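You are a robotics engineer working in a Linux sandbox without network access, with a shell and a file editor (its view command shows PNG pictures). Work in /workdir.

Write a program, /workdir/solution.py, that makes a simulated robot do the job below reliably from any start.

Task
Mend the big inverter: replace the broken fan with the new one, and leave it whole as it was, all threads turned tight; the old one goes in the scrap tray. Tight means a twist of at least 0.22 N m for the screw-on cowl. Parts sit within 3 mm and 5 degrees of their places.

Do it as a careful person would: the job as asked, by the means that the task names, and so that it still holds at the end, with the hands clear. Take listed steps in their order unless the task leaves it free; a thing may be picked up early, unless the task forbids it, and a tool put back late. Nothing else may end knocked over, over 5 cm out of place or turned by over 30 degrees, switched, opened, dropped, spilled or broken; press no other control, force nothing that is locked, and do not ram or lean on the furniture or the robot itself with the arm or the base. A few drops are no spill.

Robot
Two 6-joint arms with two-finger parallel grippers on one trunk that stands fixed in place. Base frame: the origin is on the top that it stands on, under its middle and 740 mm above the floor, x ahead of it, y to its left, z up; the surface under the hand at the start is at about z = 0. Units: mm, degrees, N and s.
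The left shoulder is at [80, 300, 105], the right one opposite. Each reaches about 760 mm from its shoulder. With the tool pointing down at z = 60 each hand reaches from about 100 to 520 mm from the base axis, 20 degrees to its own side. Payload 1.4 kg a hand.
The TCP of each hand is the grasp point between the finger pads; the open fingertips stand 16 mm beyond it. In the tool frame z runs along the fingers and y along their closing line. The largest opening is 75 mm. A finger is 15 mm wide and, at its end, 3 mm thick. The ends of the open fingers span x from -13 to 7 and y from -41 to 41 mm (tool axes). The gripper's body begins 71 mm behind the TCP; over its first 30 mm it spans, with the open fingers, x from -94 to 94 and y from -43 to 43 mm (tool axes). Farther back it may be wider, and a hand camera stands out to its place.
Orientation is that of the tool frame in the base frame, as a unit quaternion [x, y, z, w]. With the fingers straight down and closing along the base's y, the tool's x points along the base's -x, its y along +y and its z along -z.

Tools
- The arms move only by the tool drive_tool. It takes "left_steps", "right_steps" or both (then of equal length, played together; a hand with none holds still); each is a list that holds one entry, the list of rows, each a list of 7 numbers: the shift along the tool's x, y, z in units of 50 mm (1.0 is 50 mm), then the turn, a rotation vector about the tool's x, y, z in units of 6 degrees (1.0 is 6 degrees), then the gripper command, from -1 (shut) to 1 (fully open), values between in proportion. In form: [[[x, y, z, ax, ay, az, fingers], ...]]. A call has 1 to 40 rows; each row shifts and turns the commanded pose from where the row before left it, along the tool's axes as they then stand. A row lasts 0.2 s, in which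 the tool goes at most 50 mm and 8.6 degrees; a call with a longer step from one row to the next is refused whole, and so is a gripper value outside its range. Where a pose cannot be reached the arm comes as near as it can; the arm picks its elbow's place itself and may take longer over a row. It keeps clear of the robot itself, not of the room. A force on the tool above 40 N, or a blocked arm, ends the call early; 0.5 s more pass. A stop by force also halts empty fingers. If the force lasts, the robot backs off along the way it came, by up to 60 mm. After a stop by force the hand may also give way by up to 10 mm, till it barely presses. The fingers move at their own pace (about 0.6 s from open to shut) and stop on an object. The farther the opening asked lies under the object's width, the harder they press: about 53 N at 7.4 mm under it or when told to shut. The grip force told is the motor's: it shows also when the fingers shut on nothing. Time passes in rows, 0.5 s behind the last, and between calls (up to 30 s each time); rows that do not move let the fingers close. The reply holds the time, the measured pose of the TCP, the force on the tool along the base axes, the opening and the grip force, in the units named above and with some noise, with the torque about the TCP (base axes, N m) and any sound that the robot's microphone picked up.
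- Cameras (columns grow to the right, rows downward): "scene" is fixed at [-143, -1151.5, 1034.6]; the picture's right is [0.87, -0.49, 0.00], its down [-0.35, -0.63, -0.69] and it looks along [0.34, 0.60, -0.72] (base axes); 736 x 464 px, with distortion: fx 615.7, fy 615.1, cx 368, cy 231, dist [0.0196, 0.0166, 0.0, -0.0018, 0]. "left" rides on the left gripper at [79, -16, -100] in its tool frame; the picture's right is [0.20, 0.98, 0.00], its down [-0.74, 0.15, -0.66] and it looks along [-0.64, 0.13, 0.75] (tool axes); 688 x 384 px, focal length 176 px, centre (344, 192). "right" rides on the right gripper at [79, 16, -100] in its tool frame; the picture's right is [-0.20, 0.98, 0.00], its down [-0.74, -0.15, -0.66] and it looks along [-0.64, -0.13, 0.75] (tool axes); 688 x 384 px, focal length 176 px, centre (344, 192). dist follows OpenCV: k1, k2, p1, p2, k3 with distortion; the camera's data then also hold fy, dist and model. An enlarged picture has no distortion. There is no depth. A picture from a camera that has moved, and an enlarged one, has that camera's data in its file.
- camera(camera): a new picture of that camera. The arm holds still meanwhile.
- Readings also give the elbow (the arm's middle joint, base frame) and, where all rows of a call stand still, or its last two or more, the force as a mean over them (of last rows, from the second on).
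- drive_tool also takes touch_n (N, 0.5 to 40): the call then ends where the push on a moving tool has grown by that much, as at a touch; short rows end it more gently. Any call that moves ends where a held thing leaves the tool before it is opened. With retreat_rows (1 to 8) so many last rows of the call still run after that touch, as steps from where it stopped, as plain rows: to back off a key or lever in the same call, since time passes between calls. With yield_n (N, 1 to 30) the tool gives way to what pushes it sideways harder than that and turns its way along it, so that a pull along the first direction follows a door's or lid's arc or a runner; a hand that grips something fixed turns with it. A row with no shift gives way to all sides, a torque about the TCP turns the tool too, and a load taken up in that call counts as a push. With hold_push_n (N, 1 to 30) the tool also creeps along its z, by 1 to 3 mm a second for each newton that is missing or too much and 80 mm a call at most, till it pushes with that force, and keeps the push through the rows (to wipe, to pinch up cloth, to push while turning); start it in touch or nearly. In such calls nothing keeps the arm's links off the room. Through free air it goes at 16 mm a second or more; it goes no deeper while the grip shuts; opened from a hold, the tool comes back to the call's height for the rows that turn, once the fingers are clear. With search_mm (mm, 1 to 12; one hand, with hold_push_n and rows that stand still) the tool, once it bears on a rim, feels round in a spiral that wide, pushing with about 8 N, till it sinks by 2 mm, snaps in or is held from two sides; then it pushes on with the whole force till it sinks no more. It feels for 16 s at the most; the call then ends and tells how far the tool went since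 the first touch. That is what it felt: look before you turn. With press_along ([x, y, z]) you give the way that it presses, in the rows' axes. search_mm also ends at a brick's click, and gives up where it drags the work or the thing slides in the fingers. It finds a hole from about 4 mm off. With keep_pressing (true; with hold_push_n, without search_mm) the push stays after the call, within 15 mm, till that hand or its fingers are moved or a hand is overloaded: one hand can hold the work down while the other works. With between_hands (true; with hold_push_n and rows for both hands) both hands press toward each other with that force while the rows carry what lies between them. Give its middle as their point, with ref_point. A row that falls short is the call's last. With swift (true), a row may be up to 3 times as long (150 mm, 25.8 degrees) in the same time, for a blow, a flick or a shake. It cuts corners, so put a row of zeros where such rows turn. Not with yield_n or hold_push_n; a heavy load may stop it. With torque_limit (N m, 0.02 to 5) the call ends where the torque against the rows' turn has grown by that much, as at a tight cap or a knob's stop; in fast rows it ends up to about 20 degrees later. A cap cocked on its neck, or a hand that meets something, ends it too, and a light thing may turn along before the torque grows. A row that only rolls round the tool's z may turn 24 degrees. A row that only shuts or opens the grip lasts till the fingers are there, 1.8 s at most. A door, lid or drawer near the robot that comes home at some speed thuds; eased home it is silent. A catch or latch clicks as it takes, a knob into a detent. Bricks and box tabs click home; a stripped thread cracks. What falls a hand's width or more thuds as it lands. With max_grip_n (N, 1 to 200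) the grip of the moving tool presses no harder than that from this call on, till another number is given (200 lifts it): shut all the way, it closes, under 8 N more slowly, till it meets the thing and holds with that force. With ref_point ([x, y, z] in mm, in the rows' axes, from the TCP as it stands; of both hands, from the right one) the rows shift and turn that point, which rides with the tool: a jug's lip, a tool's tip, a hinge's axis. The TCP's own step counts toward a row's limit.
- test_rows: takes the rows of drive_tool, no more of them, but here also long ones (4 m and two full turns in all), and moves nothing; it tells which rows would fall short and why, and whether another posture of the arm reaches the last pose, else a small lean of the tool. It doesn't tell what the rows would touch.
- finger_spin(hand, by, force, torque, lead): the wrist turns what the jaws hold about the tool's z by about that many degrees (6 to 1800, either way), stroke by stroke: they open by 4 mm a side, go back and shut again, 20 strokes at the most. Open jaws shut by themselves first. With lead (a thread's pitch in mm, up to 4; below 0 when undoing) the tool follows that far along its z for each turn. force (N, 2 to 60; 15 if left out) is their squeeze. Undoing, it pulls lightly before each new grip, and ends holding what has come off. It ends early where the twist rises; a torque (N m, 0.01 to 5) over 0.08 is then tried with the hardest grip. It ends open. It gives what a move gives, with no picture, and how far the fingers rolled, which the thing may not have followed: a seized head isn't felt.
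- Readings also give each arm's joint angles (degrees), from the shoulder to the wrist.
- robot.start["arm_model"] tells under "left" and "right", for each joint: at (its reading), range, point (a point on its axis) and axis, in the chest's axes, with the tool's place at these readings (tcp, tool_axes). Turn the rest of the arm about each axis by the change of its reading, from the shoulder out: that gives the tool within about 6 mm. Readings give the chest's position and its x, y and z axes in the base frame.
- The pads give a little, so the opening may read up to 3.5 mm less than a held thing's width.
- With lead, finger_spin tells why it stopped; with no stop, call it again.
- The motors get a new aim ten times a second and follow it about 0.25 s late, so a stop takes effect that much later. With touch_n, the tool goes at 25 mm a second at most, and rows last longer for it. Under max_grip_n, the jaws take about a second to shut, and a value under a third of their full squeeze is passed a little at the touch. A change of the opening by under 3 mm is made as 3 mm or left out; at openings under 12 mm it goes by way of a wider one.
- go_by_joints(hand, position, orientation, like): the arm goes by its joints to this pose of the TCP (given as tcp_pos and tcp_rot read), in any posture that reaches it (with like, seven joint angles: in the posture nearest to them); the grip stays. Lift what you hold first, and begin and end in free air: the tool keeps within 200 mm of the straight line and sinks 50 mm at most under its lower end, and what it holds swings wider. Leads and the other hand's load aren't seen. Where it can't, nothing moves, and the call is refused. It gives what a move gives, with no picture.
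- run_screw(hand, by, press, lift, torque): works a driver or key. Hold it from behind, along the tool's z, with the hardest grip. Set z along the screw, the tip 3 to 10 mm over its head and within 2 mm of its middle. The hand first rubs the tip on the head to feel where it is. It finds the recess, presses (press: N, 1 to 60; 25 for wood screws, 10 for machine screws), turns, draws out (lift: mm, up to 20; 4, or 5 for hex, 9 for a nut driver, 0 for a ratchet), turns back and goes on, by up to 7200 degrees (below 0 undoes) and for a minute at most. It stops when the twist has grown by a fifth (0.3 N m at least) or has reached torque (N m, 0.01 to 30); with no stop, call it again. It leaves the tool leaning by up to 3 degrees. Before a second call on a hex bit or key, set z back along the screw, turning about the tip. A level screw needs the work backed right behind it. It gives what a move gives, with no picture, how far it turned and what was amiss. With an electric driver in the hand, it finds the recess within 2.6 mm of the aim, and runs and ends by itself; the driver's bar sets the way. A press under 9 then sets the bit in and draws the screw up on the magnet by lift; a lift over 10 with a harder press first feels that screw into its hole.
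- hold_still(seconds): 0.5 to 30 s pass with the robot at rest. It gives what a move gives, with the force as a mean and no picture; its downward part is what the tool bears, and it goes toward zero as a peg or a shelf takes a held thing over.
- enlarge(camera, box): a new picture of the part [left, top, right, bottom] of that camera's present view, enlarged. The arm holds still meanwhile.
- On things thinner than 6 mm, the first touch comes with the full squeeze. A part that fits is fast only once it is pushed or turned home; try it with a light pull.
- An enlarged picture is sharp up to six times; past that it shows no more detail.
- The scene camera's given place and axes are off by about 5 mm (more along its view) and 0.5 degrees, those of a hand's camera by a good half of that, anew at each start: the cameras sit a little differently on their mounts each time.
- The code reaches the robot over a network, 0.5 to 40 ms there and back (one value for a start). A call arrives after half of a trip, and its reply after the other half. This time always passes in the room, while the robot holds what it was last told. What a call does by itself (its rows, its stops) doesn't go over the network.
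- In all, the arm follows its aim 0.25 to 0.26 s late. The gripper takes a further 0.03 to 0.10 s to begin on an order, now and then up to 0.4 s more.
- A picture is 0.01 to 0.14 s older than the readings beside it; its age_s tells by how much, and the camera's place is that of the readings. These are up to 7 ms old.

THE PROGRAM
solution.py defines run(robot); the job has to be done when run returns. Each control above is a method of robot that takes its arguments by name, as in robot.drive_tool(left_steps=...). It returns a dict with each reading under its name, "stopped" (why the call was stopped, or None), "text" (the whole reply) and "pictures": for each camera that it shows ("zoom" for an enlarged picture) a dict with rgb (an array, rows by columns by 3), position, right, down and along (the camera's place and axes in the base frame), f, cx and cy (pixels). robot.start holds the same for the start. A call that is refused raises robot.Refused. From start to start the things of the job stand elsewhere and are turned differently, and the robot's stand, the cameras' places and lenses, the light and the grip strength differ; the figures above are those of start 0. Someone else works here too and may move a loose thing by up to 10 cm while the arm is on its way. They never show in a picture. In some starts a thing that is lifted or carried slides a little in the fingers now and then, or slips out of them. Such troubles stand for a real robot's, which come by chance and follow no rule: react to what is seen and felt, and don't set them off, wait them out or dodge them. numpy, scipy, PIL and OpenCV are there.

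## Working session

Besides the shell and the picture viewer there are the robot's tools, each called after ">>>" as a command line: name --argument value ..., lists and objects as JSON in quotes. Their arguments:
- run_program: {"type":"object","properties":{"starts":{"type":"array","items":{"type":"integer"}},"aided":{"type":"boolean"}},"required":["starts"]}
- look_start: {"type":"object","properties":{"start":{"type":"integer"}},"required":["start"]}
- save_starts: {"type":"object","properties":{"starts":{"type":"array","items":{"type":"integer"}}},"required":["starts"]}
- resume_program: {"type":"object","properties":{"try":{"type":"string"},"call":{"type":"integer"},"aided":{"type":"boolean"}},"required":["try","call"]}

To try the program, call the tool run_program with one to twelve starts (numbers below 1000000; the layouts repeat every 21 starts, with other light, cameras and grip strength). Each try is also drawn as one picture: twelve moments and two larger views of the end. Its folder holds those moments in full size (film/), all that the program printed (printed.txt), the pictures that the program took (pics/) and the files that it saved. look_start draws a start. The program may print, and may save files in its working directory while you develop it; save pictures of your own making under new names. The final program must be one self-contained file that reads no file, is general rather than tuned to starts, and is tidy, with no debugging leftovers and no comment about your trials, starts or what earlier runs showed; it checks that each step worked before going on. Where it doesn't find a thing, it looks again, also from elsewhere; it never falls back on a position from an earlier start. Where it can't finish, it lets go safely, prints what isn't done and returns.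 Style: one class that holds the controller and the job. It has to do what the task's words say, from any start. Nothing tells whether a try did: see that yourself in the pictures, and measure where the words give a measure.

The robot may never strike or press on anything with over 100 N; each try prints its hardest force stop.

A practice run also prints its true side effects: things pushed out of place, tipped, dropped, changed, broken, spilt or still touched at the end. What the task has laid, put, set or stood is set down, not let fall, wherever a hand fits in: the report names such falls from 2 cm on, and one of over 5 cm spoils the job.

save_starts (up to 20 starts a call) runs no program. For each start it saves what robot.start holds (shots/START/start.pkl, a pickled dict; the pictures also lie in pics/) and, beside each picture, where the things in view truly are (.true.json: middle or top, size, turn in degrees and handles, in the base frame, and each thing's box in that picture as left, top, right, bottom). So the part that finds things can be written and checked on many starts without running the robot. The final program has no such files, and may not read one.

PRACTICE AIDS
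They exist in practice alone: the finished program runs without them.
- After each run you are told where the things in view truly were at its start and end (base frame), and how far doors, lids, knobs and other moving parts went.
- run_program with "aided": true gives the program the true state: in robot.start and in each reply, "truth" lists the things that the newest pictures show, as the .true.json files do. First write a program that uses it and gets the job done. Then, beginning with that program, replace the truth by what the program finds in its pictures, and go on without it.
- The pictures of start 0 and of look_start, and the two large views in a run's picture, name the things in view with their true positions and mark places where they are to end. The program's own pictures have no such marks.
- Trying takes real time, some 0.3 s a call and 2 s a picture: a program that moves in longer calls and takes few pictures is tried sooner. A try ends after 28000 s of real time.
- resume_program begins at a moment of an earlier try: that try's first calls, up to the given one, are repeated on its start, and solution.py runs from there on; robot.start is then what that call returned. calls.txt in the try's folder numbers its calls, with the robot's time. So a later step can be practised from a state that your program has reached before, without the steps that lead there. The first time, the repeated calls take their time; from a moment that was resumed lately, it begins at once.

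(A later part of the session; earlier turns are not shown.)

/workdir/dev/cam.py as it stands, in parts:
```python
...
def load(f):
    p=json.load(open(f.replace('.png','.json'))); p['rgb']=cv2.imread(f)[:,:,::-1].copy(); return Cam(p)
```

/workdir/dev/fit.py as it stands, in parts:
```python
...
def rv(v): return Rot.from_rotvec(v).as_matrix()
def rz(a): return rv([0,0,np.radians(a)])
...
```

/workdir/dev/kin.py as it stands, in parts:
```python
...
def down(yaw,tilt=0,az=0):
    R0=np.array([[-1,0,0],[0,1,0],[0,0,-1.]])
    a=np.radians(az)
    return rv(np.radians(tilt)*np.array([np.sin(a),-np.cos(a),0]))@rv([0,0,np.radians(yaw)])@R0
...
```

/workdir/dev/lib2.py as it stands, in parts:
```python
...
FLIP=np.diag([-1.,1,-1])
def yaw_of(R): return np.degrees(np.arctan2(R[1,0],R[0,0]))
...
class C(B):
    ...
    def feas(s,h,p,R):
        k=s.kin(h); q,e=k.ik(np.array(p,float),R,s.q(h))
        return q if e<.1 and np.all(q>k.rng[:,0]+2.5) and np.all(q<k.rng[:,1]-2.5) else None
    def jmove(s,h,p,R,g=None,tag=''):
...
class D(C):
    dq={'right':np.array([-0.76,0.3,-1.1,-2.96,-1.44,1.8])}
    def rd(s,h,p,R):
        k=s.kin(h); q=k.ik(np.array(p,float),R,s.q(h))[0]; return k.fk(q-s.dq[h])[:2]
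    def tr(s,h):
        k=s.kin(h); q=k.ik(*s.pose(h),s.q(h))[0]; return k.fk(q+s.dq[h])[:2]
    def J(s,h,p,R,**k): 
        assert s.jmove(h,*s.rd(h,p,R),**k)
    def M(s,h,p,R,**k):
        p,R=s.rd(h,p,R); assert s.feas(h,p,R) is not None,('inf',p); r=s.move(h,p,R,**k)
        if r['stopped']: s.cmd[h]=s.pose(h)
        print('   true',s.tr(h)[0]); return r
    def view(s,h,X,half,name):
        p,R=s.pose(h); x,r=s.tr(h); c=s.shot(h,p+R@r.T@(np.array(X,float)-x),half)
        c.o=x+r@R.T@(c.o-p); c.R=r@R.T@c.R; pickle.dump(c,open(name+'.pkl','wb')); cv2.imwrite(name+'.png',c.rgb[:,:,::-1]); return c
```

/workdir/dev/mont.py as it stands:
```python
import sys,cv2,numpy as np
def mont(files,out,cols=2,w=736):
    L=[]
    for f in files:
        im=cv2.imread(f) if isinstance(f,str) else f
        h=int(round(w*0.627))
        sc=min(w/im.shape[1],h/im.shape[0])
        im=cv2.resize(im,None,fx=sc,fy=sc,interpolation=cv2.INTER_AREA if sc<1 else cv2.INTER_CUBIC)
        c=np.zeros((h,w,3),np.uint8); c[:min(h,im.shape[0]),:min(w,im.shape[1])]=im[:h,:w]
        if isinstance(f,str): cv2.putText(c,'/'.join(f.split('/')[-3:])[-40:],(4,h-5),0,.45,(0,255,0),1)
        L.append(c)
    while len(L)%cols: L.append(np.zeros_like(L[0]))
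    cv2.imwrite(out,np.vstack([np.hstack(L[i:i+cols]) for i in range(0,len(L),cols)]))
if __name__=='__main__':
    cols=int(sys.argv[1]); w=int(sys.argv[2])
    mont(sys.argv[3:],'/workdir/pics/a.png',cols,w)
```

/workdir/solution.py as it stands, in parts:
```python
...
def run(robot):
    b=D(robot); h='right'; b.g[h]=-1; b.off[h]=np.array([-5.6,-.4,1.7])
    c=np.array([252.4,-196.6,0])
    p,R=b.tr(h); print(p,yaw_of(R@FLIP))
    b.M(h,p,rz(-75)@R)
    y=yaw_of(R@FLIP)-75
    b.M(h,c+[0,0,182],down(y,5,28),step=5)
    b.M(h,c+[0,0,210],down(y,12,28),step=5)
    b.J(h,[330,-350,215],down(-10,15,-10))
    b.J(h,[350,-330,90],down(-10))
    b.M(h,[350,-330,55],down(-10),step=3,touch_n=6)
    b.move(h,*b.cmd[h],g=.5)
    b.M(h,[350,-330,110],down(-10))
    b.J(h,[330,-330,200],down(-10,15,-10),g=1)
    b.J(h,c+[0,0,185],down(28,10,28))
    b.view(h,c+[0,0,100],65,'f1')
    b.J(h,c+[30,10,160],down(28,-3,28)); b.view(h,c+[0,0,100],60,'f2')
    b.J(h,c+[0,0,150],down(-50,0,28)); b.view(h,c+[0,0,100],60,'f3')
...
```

View /workdir/pics/a.png

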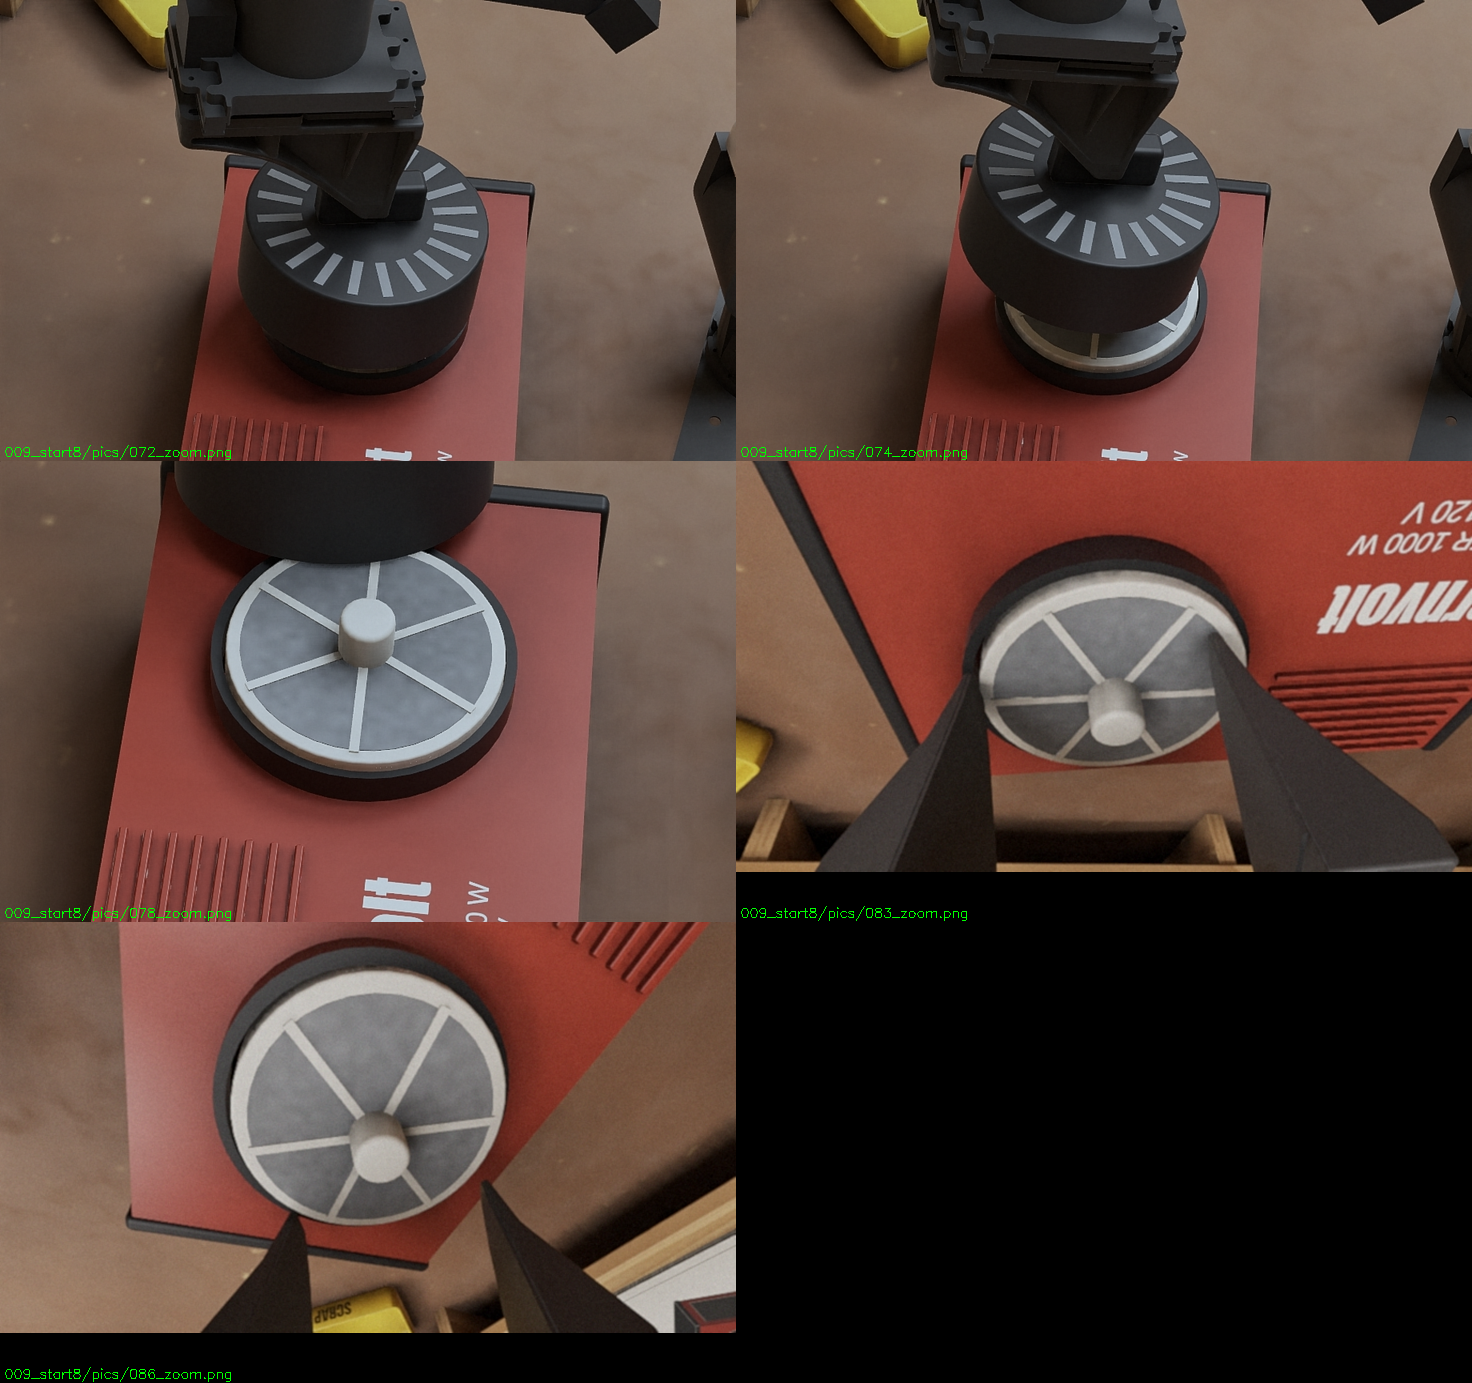

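```bash
cd /workdir/dev; cat > t5.py <<'E'
from fit import *; from kin import Kin
import pickle,sys
from scipy.optimize import least_squares
np.set_printoptions(precision=2,suppress=True,linewidth=170)
D=pickle.load(open('err.pkl','rb'))
for mode in sys.argv[1:]:
  print(mode)
  for s,(h,c0,yi,rows,fing) in D.items():
    k=Kin(pickle.load(open(f'../shots/{s}/start.pkl','rb'))['arm_model'][h],np.array([0,0,105.]))
    obs=[];qp=None
    for r in rows:
        rd=r['rd']; x=np.array(rd[h+'_tcp_pos']); R=Rot.from_quat(rd[h+'_tcp_rot']).as_matrix(); q=np.array(rd[h+'_joint angles'])[[0,1,3,4,5,6]]
        xf,Rf,P,A=k.fk(q)
        m=[(P[1]+P[2])/2,(P[2]+P[3])/2,P[5]]; ms=[1.5,1.,1.3]
        tau=np.array([sum(w*9.81e-3*np.cross(X-P[j],[0,0,-1])@A[j] for X,w,last in zip(m,ms,(1,2,5)) if j<=last) for j in range(6)])
        dq=np.zeros(6) if qp is None else np.tanh((q-qp)/1); qp=q
        if r['q'][0]>.8*r['q'][1]: obs.append((q,R.T@(r['p']-x),R.T@r['R'],tau,dq,np.linalg.norm(xf-x)))
    def res(v,raw=False):
        o=[]
        for q,pt,Rt,tau,dq,_ in obs:
            x,R,_,_=k.fk(q+v[:6]+(v[15:21]*tau if 'sag' in mode else 0)+(v[21:27]*dq if 'lash' in mode else 0)); p=x+R@(rv(np.radians(v[9:12]))@pt-v[6:9]); Rw=R@rv(np.radians(v[9:12]))@Rt
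            o.append(np.r_[(p-c0-[v[12],v[13],v[27]])/.5,np.degrees(Rot.from_matrix(Rw@rz(-yi-v[14])).as_rotvec())/.25])
        o=np.concatenate(o)
        if raw: return o.reshape(-1,6)*[.5,.5,.5,.25,.25,.25]
        f=30 if 'free' in mode else .5
        return np.r_[o/np.sqrt(1+o**2/9),v[:6]/3,v[6:9]/3,v[9:12]/(3 if 'rot' in mode else .3),v[12:14]/f,v[14]/.4,v[15:21]/1,v[21:27]/.5,v[27]/f]
    S=least_squares(lambda v:res(v),least_squares(lambda v:np.r_[res(v,True).ravel(),v*.1],np.zeros(28),loss='soft_l1').x); r=res(S.x,True)
    print(s,'cost %.0f'%S.cost,'mad',np.median(abs(r),0),'off',S.x[:6],'cam',S.x[6:12],'inv',S.x[[12,13,27,14]])
    if 'sag' in mode: print('      sag',S.x[15:21],'lash',S.x[21:27])
E
python3 t5.py off off+free off+rot sag+lash
```

```text
off
8 cost 103 mad [0.36 1.03 1.09 0.13 0.18 0.18] off [ 1.02 -3.12  0.75 -1.45 -1.2   2.44] cam [-3.18 -1.28 -0.64  0.23  0.31  0.01] inv [0.87 0.1  0.08 0.78]
15 cost 90 mad [0.35 0.61 0.53 0.2  0.31 0.18] off [ 0.28 -0.04 -0.32  0.21  1.41  4.45] cam [-0.38 -1.06  4.32 -0.24  0.01  0.04] inv [-0.41 -0.04 -0.1   0.31]
11 cost 64 mad [0.25 0.65 0.43 0.11 0.19 0.14] off [-0.21 -0.93  0.63 -0.6  -0.79 -2.12] cam [ 0.95 -2.66 -0.25 -0.1   0.21  0.  ] inv [ 0.65  0.02  0.33 -0.27]
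2 cost 81 mad [0.3  0.55 0.41 0.17 0.35 0.18] off [ 0.42 -0.57  0.26 -0.09  0.33 -1.23] cam [ 7.9   0.69 -2.63  0.07 -0.07 -0.01] inv [0.18 0.01 0.13 0.17]
0 cost 107 mad [0.25 1.09 1.54 0.14 0.2  0.18] off [-0.98 -4.27  2.32 -2.62  0.11 -0.17] cam [ 4.57  0.32 -2.96 -0.1  -0.18  0.  ] inv [ 0.59  0.12  0.03 -0.64]
off+free
8 cost 56 mad [0.23 0.37 0.21 0.13 0.17 0.17] off [-0.66  0.44 -1.01 -3.23 -1.51  1.61] cam [-5.66 -0.58  1.07  0.15  0.3   0.01] inv [18.3   1.48 -1.27  0.03]
15 cost 84 mad [0.31 0.67 0.36 0.2  0.31 0.18] off [-0.51 -0.68 -1.17  1.81  1.35  3.99] cam [ 0.14 -1.28  1.33 -0.34 -0.09  0.03] inv [-5.58 -4.42  3.83  0.  ]
11 cost 54 mad [0.19 0.63 0.18 0.09 0.16 0.12] off [-0.5  -0.18 -0.74 -0.08 -0.8  -2.16] cam [ 1.11 -2.71 -0.76 -0.08  0.29  0.  ] inv [ 3.99  1.51  2.19 -0.02]
2 cost 80 mad [0.34 0.55 0.49 0.17 0.35 0.18] off [ 0.22 -0.37 -0.23  0.16  0.33 -1.25] cam [ 7.93  0.71 -2.87  0.07 -0.07 -0.01] inv [ 1.26 -0.79  1.07 -0.  ]
0 cost 51 mad [0.2  0.2  0.38 0.15 0.15 0.15] off [ 0.37  0.27  0.2  -4.96  0.37  0.48] cam [ 1.86 -0.38 -1.47 -0.07 -0.24  0.  ] inv [22.03  1.16 -2.52 -0.02]
off+rot
8 cost 102 mad [0.35 1.01 1.07 0.14 0.21 0.18] off [ 0.98 -3.18  0.82 -1.5  -1.26  1.88] cam [-3.06 -1.74 -0.61  0.27  0.37  0.54] inv [0.86 0.09 0.08 0.79]
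15 cost 89 mad [0.35 0.61 0.52 0.2  0.31 0.18] off [ 0.31 -0.02 -0.35  0.24  1.45  3.04] cam [-0.34 -2.09  4.3  -0.31 -0.01  1.43] inv [-0.43 -0.05 -0.11  0.35]
11 cost 63 mad [0.25 0.66 0.46 0.1  0.18 0.14] off [-0.22 -0.94  0.64 -0.62 -0.81 -2.09] cam [ 0.96 -2.67 -0.24 -0.12  0.23  0.04] inv [ 0.66  0.02  0.33 -0.27]
2 cost 81 mad [0.3  0.56 0.44 0.17 0.35 0.17] off [ 0.41 -0.57  0.25 -0.08  0.32 -0.95] cam [ 7.89  0.86 -2.63  0.09 -0.08 -0.29] inv [0.18 0.01 0.13 0.17]
0 cost 106 mad [0.26 1.09 1.53 0.14 0.21 0.17] off [-0.98 -4.22  2.28 -2.59  0.11 -0.2 ] cam [ 4.52  0.3  -2.96 -0.1  -0.22  0.03] inv [ 0.59  0.12  0.04 -0.64]
sag+lash
8 cost 89 mad [0.15 0.63 0.31 0.2  0.34 0.18] off [ 1.19 -4.   -1.35 -1.12 -1.08  2.62] cam [-3.19 -1.04 -1.03  0.15  0.03  0.02] inv [ 0.81  0.1  -0.01  0.74]
      sag [-0.    0.51  0.39  0.03  0.02  0.  ] lash [ 0.07  0.   -0.02 -0.01  0.18 -0.11]
15 cost 68 mad [0.31 0.28 0.35 0.13 0.25 0.07] off [ 0.2   0.37 -1.61  0.9   1.3   4.01] cam [-0.3  -1.42  0.33 -0.23  0.02  0.03] inv [-0.18 -0.16 -0.12  0.69]
      sag [-0.   -0.05  0.06  0.43  0.08  0.  ] lash [-0.18  0.01  0.03  0.02 -0.17 -0.12]
11 cost 50 mad [0.25 0.36 0.24 0.14 0.23 0.1 ] off [-0.21 -1.79  0.35 -0.55 -0.81 -2.22] cam [ 1.32 -2.58 -2.02 -0.1   0.26  0.  ] inv [ 0.5   0.05  0.08 -0.35]
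      sag [-0.    0.12  0.05  0.29  0.16 -0.  ] lash [-0.1  -0.07 -0.02  0.01 -0.02 -0.12]
2 cost 69 mad [0.18 0.36 0.34 0.15 0.25 0.09] off [ 0.38 -0.9   0.8  -0.24  0.28 -1.26] cam [ 7.75  0.72 -3.17  0.12  0.06 -0.01] inv [ 0.45  0.09 -0.03  0.19]
      sag [ 0.    0.05 -0.12  0.13  0.25  0.  ] lash [-0.12  0.02  0.01  0.01 -0.11 -0.01]
0 cost 96 mad [0.34 0.92 0.49 0.15 0.4  0.15] off [-1.27 -5.7   1.22 -2.73 -0.09 -0.42] cam [ 4.69 -0.08 -1.77 -0.06 -0.24 -0.  ] inv [ 0.65  0.13  0.07 -0.63]
      sag [ 0.    0.72  0.27 -0.16  0.2  -0.  ] lash [-0.08 -0.01 -0.06 -0.02 -0.17 -0.05]
```

```bash
cd /workdir/dev; python3 - <<'E'
s=open('t5.py').read()
s=s.replace("; p=x+R@(rv","""
            if 'tcp' in mode: x=k.fk(q+v[:6]*[1,1,1,0,0,0]+(v[15:21]*tau if 'sag' in mode else 0)+(v[21:27]*dq if 'lash' in mode else 0))[0]
            p=x+R@(rv""")
open('t5.py','w').write(s)
E
python3 t5.py tcp tcp+free free+sag+lash | cut -c1-190
```

```text
tcp
8 cost 108 mad [0.32 0.94 1.17 0.15 0.17 0.17] off [ 1.7  -2.22 -0.57 -1.05 -1.02  2.79] cam [-3.31 -3.87 -2.98  0.2   0.32  0.03] inv [ 0.82 -0.07  0.06  1.06]
15 cost 99 mad [0.34 0.6  0.77 0.17 0.3  0.18] off [-0.3  -0.32 -0.23  0.51  1.39  4.35] cam [-0.76 -4.02  3.17 -0.29 -0.08  0.04] inv [-0.2   0.06  0.09 -0.15]
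11 cost 67 mad [0.22 0.64 0.47 0.15 0.18 0.12] off [ 0.18 -0.57  0.08 -0.48 -0.61 -1.78] cam [ 1.14 -4.08 -0.47 -0.08  0.28  0.02] inv [ 0.52  0.03  0.29 -0.29]
2 cost 83 mad [0.3  0.57 0.56 0.12 0.36 0.18] off [ 0.23 -0.39  0.2  -0.27  0.15 -1.4 ] cam [ 7.95  1.66 -1.94  0.16 -0.04 -0.01] inv [ 0.17 -0.    0.06  0.19]
0 cost 108 mad [0.3  1.08 1.48 0.17 0.19 0.17] off [-1.08 -0.48  0.09 -4.11 -0.07 -0.37] cam [ 4.14  0.42  1.09 -0.03 -0.23 -0.  ] inv [ 0.58  0.08  0.21 -0.51]
tcp+free
8 cost 71 mad [0.25 0.58 0.52 0.16 0.2  0.17] off [ 0.43  1.51 -3.75 -1.58 -1.1   2.59] cam [-5.   -2.79 -4.74  0.25  0.3   0.03] inv [16.22  1.34  0.12  0.02]
15 cost 98 mad [0.27 0.67 0.61 0.19 0.3  0.18] off [-1.03 -0.78  0.3   0.42  1.1   3.49] cam [-0.34 -4.06  3.87 -0.28 -0.11  0.03] inv [-2.98 -4.33  0.94  0.02]
11 cost 58 mad [0.16 0.58 0.14 0.15 0.14 0.12] off [-0.12 -0.19 -0.87  0.04 -0.6  -1.79] cam [ 1.05 -4.11 -0.92 -0.07  0.29  0.02] inv [ 4.    1.54  2.52 -0.02]
2 cost 82 mad [0.31 0.59 0.53 0.13 0.35 0.19] off [ 0.01 -0.26 -0.02 -0.2   0.14 -1.43] cam [ 7.92  1.7  -1.95  0.16 -0.03 -0.01] inv [ 1.35 -0.91  0.41  0.  ]
0 cost 65 mad [0.13 0.35 0.61 0.14 0.19 0.16] off [ 0.31  2.72 -5.18 -2.17  0.39  0.42] cam [ 2.35 -0.62 -5.83 -0.13 -0.11  0.  ] inv [21.9   1.9   6.92 -0.02]
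free+sag+lash
8 cost 48 mad [0.23 0.39 0.23 0.11 0.14 0.11] off [-0.64  0.32 -2.94 -2.65 -1.49  1.64] cam [-5.51 -0.51 -1.55  0.14  0.31  0.01] inv [18.2   1.54 -1.16  0.03]
      sag [ 0.    0.04  0.29  0.13 -0.32  0.  ] lash [-0.09 -0.   -0.01 -0.04 -0.05 -0.06]
15 cost 64 mad [0.22 0.28 0.4  0.15 0.25 0.07] off [-0.73 -0.48  0.33 -0.38  1.25  3.79] cam [-0.41 -1.51 -1.05 -0.24 -0.02  0.03] inv [-1.31 -5.92 -5.51 -0.  ]
      sag [ 0.   -0.   -0.    0.87  0.15 -0.  ] lash [-0.18  0.01  0.02  0.04 -0.19 -0.13]
11 cost 40 mad [0.13 0.24 0.18 0.13 0.15 0.11] off [-0.32  0.03 -0.64 -0.92 -0.73 -2.02] cam [ 0.84 -2.66 -1.03 -0.1   0.33 -0.  ] inv [ 6.03  0.63 -1.08 -0.03]
      sag [-0.    0.    0.08  0.23 -0.03  0.  ] lash [-0.14 -0.05 -0.    0.   -0.1  -0.08]
2 cost 64 mad [0.23 0.41 0.32 0.15 0.26 0.07] off [ 0.12  0.04  1.07 -1.1   0.25 -1.31] cam [ 7.43  0.72 -3.96  0.11  0.1  -0.01] inv [ 4.7   0.2  -3.99 -0.  ]
      sag [-0.   -0.01 -0.15  0.37  0.06 -0.  ] lash [-0.18  0.03  0.   -0.01 -0.18 -0.01]
0 cost 39 mad [0.19 0.18 0.23 0.13 0.17 0.11] off [ 0.09  0.3   0.37 -4.76  0.26  0.24] cam [ 1.45 -0.49 -3.18 -0.07 -0.11 -0.  ] inv [23.18  0.05 -2.82 -0.01]
      sag [ 0.    0.1  -0.14 -0.05 -0.01 -0.  ] lash [-0.12  0.05  0.02 -0.08 -0.16 -0.  ]
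```

```bash
cd /workdir/dev
python3 - <<'E'
s=open('lib2.py').read()
s=s.replace("[-0.76,0.3,-1.1,-2.96,-1.44,1.8])}","[-0.66,0.44,-1.01,-3.23,-1.51,1.61])}; t=np.array([-18.3,-1.5,0])")
s=s.replace("q=k.ik(np.array(p,float),R,s.q(h))[0]; return k.fk(q-s.dq[h])[:2]","q=k.ik(np.array(p,float)-s.t,R,s.q(h))[0]; return k.fk(q-s.dq[h])[:2]")
s=s.replace("return k.fk(q+s.dq[h])[:2]","x,r=k.fk(q+s.dq[h])[:2]; return x+s.t,r")
s=s.replace("k.rng[:,0]+2.5","k.rng[:,0]+1.5").replace("k.rng[:,1]-2.5","k.rng[:,1]-1.5")
open('lib2.py','w').write(s)
s=open('../solution.py').read()
s=s.replace("[-5.6,-.4,1.7]","[-5.7,-.6,2.4]").replace("    b.M(h,p,rz(-75)@R)\n    y=yaw_of(R@FLIP)-75\n","    y=yaw_of(R@FLIP)-75\n    b.M(h,p,down(y,3,28))\n").replace("down(y,5,28)","down(y,7,28)").replace("down(y,12,28)","down(y,14,28)").replace("down(-10,15,-10))\n    b.J(h,[350,-330,90]","down(-10,17,-10))\n    b.J(h,[350,-330,90]")
open('../solution.py','w').write(s)
E
```

```text
(no output)
```

>>> resume_program --try "008_start8" --call 52 --aided true

```text
start 8: the program crashed; ended at 108 s after 11 calls; force stops 0; side effects: none; picture: runs/012_start8/film.png
truly, at the start (base frame, mm): big inverter middle [243.0, -153.0, 49.0], turned -78.0 degrees; new fan middle [460.0, 61.0, 21.0], turned -74.0 degrees; screw-on cowl middle [252.0, -197.0, 118.0], turned -77.0 degrees; mend scrap top [435.0, -467.0, 4.0], turned -127.0 degrees; scrap tray middle [435.0, -467.0, 15.0], turned -127.0 degrees; leaflet middle [658.0, -163.0, 203.0], turned -92.0 degrees
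truly, at the end (base frame, mm): big inverter middle [243.0, -153.0, 49.0], turned -78.0 degrees; dust filter middle [252.0, -197.0, 102.0], turned -78.0 degrees; new fan middle [460.0, 61.0, 21.0], turned -74.0 degrees; screw-on cowl middle [354.0, -331.0, 32.0], turned -9.0 degrees; mend scrap top [435.0, -467.0, 4.0], turned -127.0 degrees; scrap tray middle [435.0, -467.0, 15.0], turned -127.0 degrees; leaflet middle [658.0, -163.0, 203.0], turned -92.0 degrees
```

```bash
cd /workdir; d=$(ls -d runs/* | tail -1); grep -v settle $d/log.txt | sed -e 's/rot \[[^]]*\]//; s/T \[[^]]*\]//' | cut -c1-130 | tail -42; python3 dev/mont.py 2 736 $(ls $d/pics/*zoom.png | tail -7|head -6)
```

```text
[ 249.4 -193.8  161.2] 101.08942721686721
 1 [ 253.3 -204.4  160.9] err [-0.1 -1.3 -0.4]  F [0.2, -1.1, -3.3]  o 13.6 32.0  
   true [ 249.2 -195.   160.5]
 2 [ 254.4 -204.2  178.9] err [-1.9  1.5 -2.1]  F [0.6, 1.1, -2.1]  o 13.6 32.3  
   true [ 250.4 -195.1  179.8]
 3 [ 254.4 -204.8  205.9] err [-2.1  0.7 -1. ]  F [0.4, 0.1, -1.9]  o 13.6 32.3  
   true [ 250.3 -195.9  208.9]
 4 [ 327.6 -345.6  210.8] err [-3.3  2.5 -0.7]  F [-3.9, 0.8, -4.3]  o 13.6 32.3  
 5 [ 353.8 -330.5   95.1] err [ 3.7 -1.6  3.5]  F [1.1, -0.8, 0.6]  o 13.6 32.6  
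 6 [ 353.5 -330.2   66.1] err [ 3.7 -1.3  9.4]  F [-5.6, 1.2, -1.9]  o 13.6 32.5 stopped in row 12 (right hand): the force on the 
   true [ 353.7 -331.4   64.6]
 7 [ 354.7 -331.6   66.6] err [ 1.2 -1.4  0.5]  F [-5.6, 0.2, -1.3]  o 56.4 0.1  
 8 [ 357.  -330.6  107.8] err [ 6.7 -1.7 -3.7]  F [-0.8, 0.5, -1.7]  o 56.4 0.1  
   true [ 356.8 -331.8  106.5]
 9 [ 329.  -327.4  199.1] err [-1.6  1.8  2.1]  F [-1.3, -0.9, -2.2]  o 75.1 0.0  
 10 [ 257.5 -205.8  183.5] err [ 1.1 -0.1  0.4]  F [3.4, 0.7, 1.7]  o 75.1 0.0  
infeasible [ 286.5 -195.1  162.3]
Traceback (most recent call last):

  File "<frozen runpy>", line 203, in _run_module_as_main

  File "<frozen runpy>", line 88, in _run_code


  File "solution.py", line 19, in run
    b.J(h,c+[30,10,160],down(28,-3,28)); b.view(h,c+[0,0,100],60,'f2')
    ~~~^^^^^^^^^^^^^^^^^^^^^^^^^^^^^^^^

  File "/workdir/dev/lib2.py", line 69, in J
    assert s.jmove(h,*s.rd(h,p,R),**k)
           ~~~~~~~^^^^^^^^^^^^^^^^^^^^

AssertionError
```

```bash
cd /workdir; ls; ls dev runs; cat solution.py
```

```text
dev
pics
runs
shots
solution.py
start0
dev:
__pycache__
cam.py
err.pkl
fing.pkl
fit.py
kin.py
lib.py
lib2.py
mont.py
t1.py
t2.py
t3.py
t4.py
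t5.py

runs:
003_start8
004_start8
005_start14
005_start5
006_start8
007_start2
007_start8
008_start8
009_start8
010_start0
010_start11
010_start15
010_start2
010_start8
011_start8
012_start8
import sys; sys.path.insert(0,'/workdir/dev')
from lib2 import *
def run(robot):
    b=D(robot); h='right'; b.g[h]=-1; b.off[h]=np.array([-5.7,-.6,2.4])
    c=np.array([252.4,-196.6,0])
    p,R=b.tr(h); print(p,yaw_of(R@FLIP))
    y=yaw_of(R@FLIP)-75
    b.M(h,p,down(y,3,28))
    b.M(h,c+[0,0,182],down(y,7,28),step=5)
    b.M(h,c+[0,0,210],down(y,14,28),step=5)
    b.J(h,[330,-350,215],down(-10,17,-10))
    b.J(h,[350,-330,90],down(-10))
    b.M(h,[350,-330,55],down(-10),step=3,touch_n=6)
    b.move(h,*b.cmd[h],g=.5)
    b.M(h,[350,-330,110],down(-10))
    b.J(h,[330,-330,200],down(-10,15,-10),g=1)
    b.J(h,c+[0,0,185],down(28,10,28))
    b.view(h,c+[0,0,100],65,'f1')
    b.J(h,c+[30,10,160],down(28,-3,28)); b.view(h,c+[0,0,100],60,'f2')
    b.J(h,c+[0,0,150],down(-50,0,28)); b.view(h,c+[0,0,100],60,'f3')
    b.J(h,c+[0,0,150],down(28,10,28),g=.2); b.settle(h)
    b.M(h,c+[0,0,126],down(28,10,28),step=5); b.settle(h)
    b.view(h,c+[0,0,100],60,'f4')
    b.move(h,*b.cmd[h],g=-1,max_grip_n=25)
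    b.M(h,c+[0,0,134],down(28,10,28),step=2)
    b.M(h,c+[0,0,170],down(28,10,28),step=5)
    b.view(h,c+[0,0,120],70,'f5')
    b.call('enlarge',camera='scene',box=[330,180,470,300])
    b.J(h,[230,-420,170],down(-35,10,-35))
    b.J(h,[230,-420,75],down(-35,10,-35))
    b.M(h,[230,-420,30],down(-35,10,-35),step=3,touch_n=6)
    b.move(h,*b.cmd[h],g=.5)
    b.M(h,[230,-420,100],down(-35,10,-35)); b.view(h,[230,-420,20],60,'f6')
    b.J(h,[230,-420,180],down(-35,10,-35),g=1)
    b.call('enlarge',camera='scene',box=[350,215,450,295])
    b.J(h,c+[0,0,180],down(28,10,28))
    b.J(h,c+[40,15,150],down(28,-3,28)); b.view(h,c+[0,0,90],55,'p1')
    b.J(h,c+[0,0,150],down(-50,0,28)); b.view(h,c+[0,0,90],55,'p2')
    b.J(h,c+[0,0,150],down(100,0,28)); b.view(h,c+[0,0,90],55,'p3')
```

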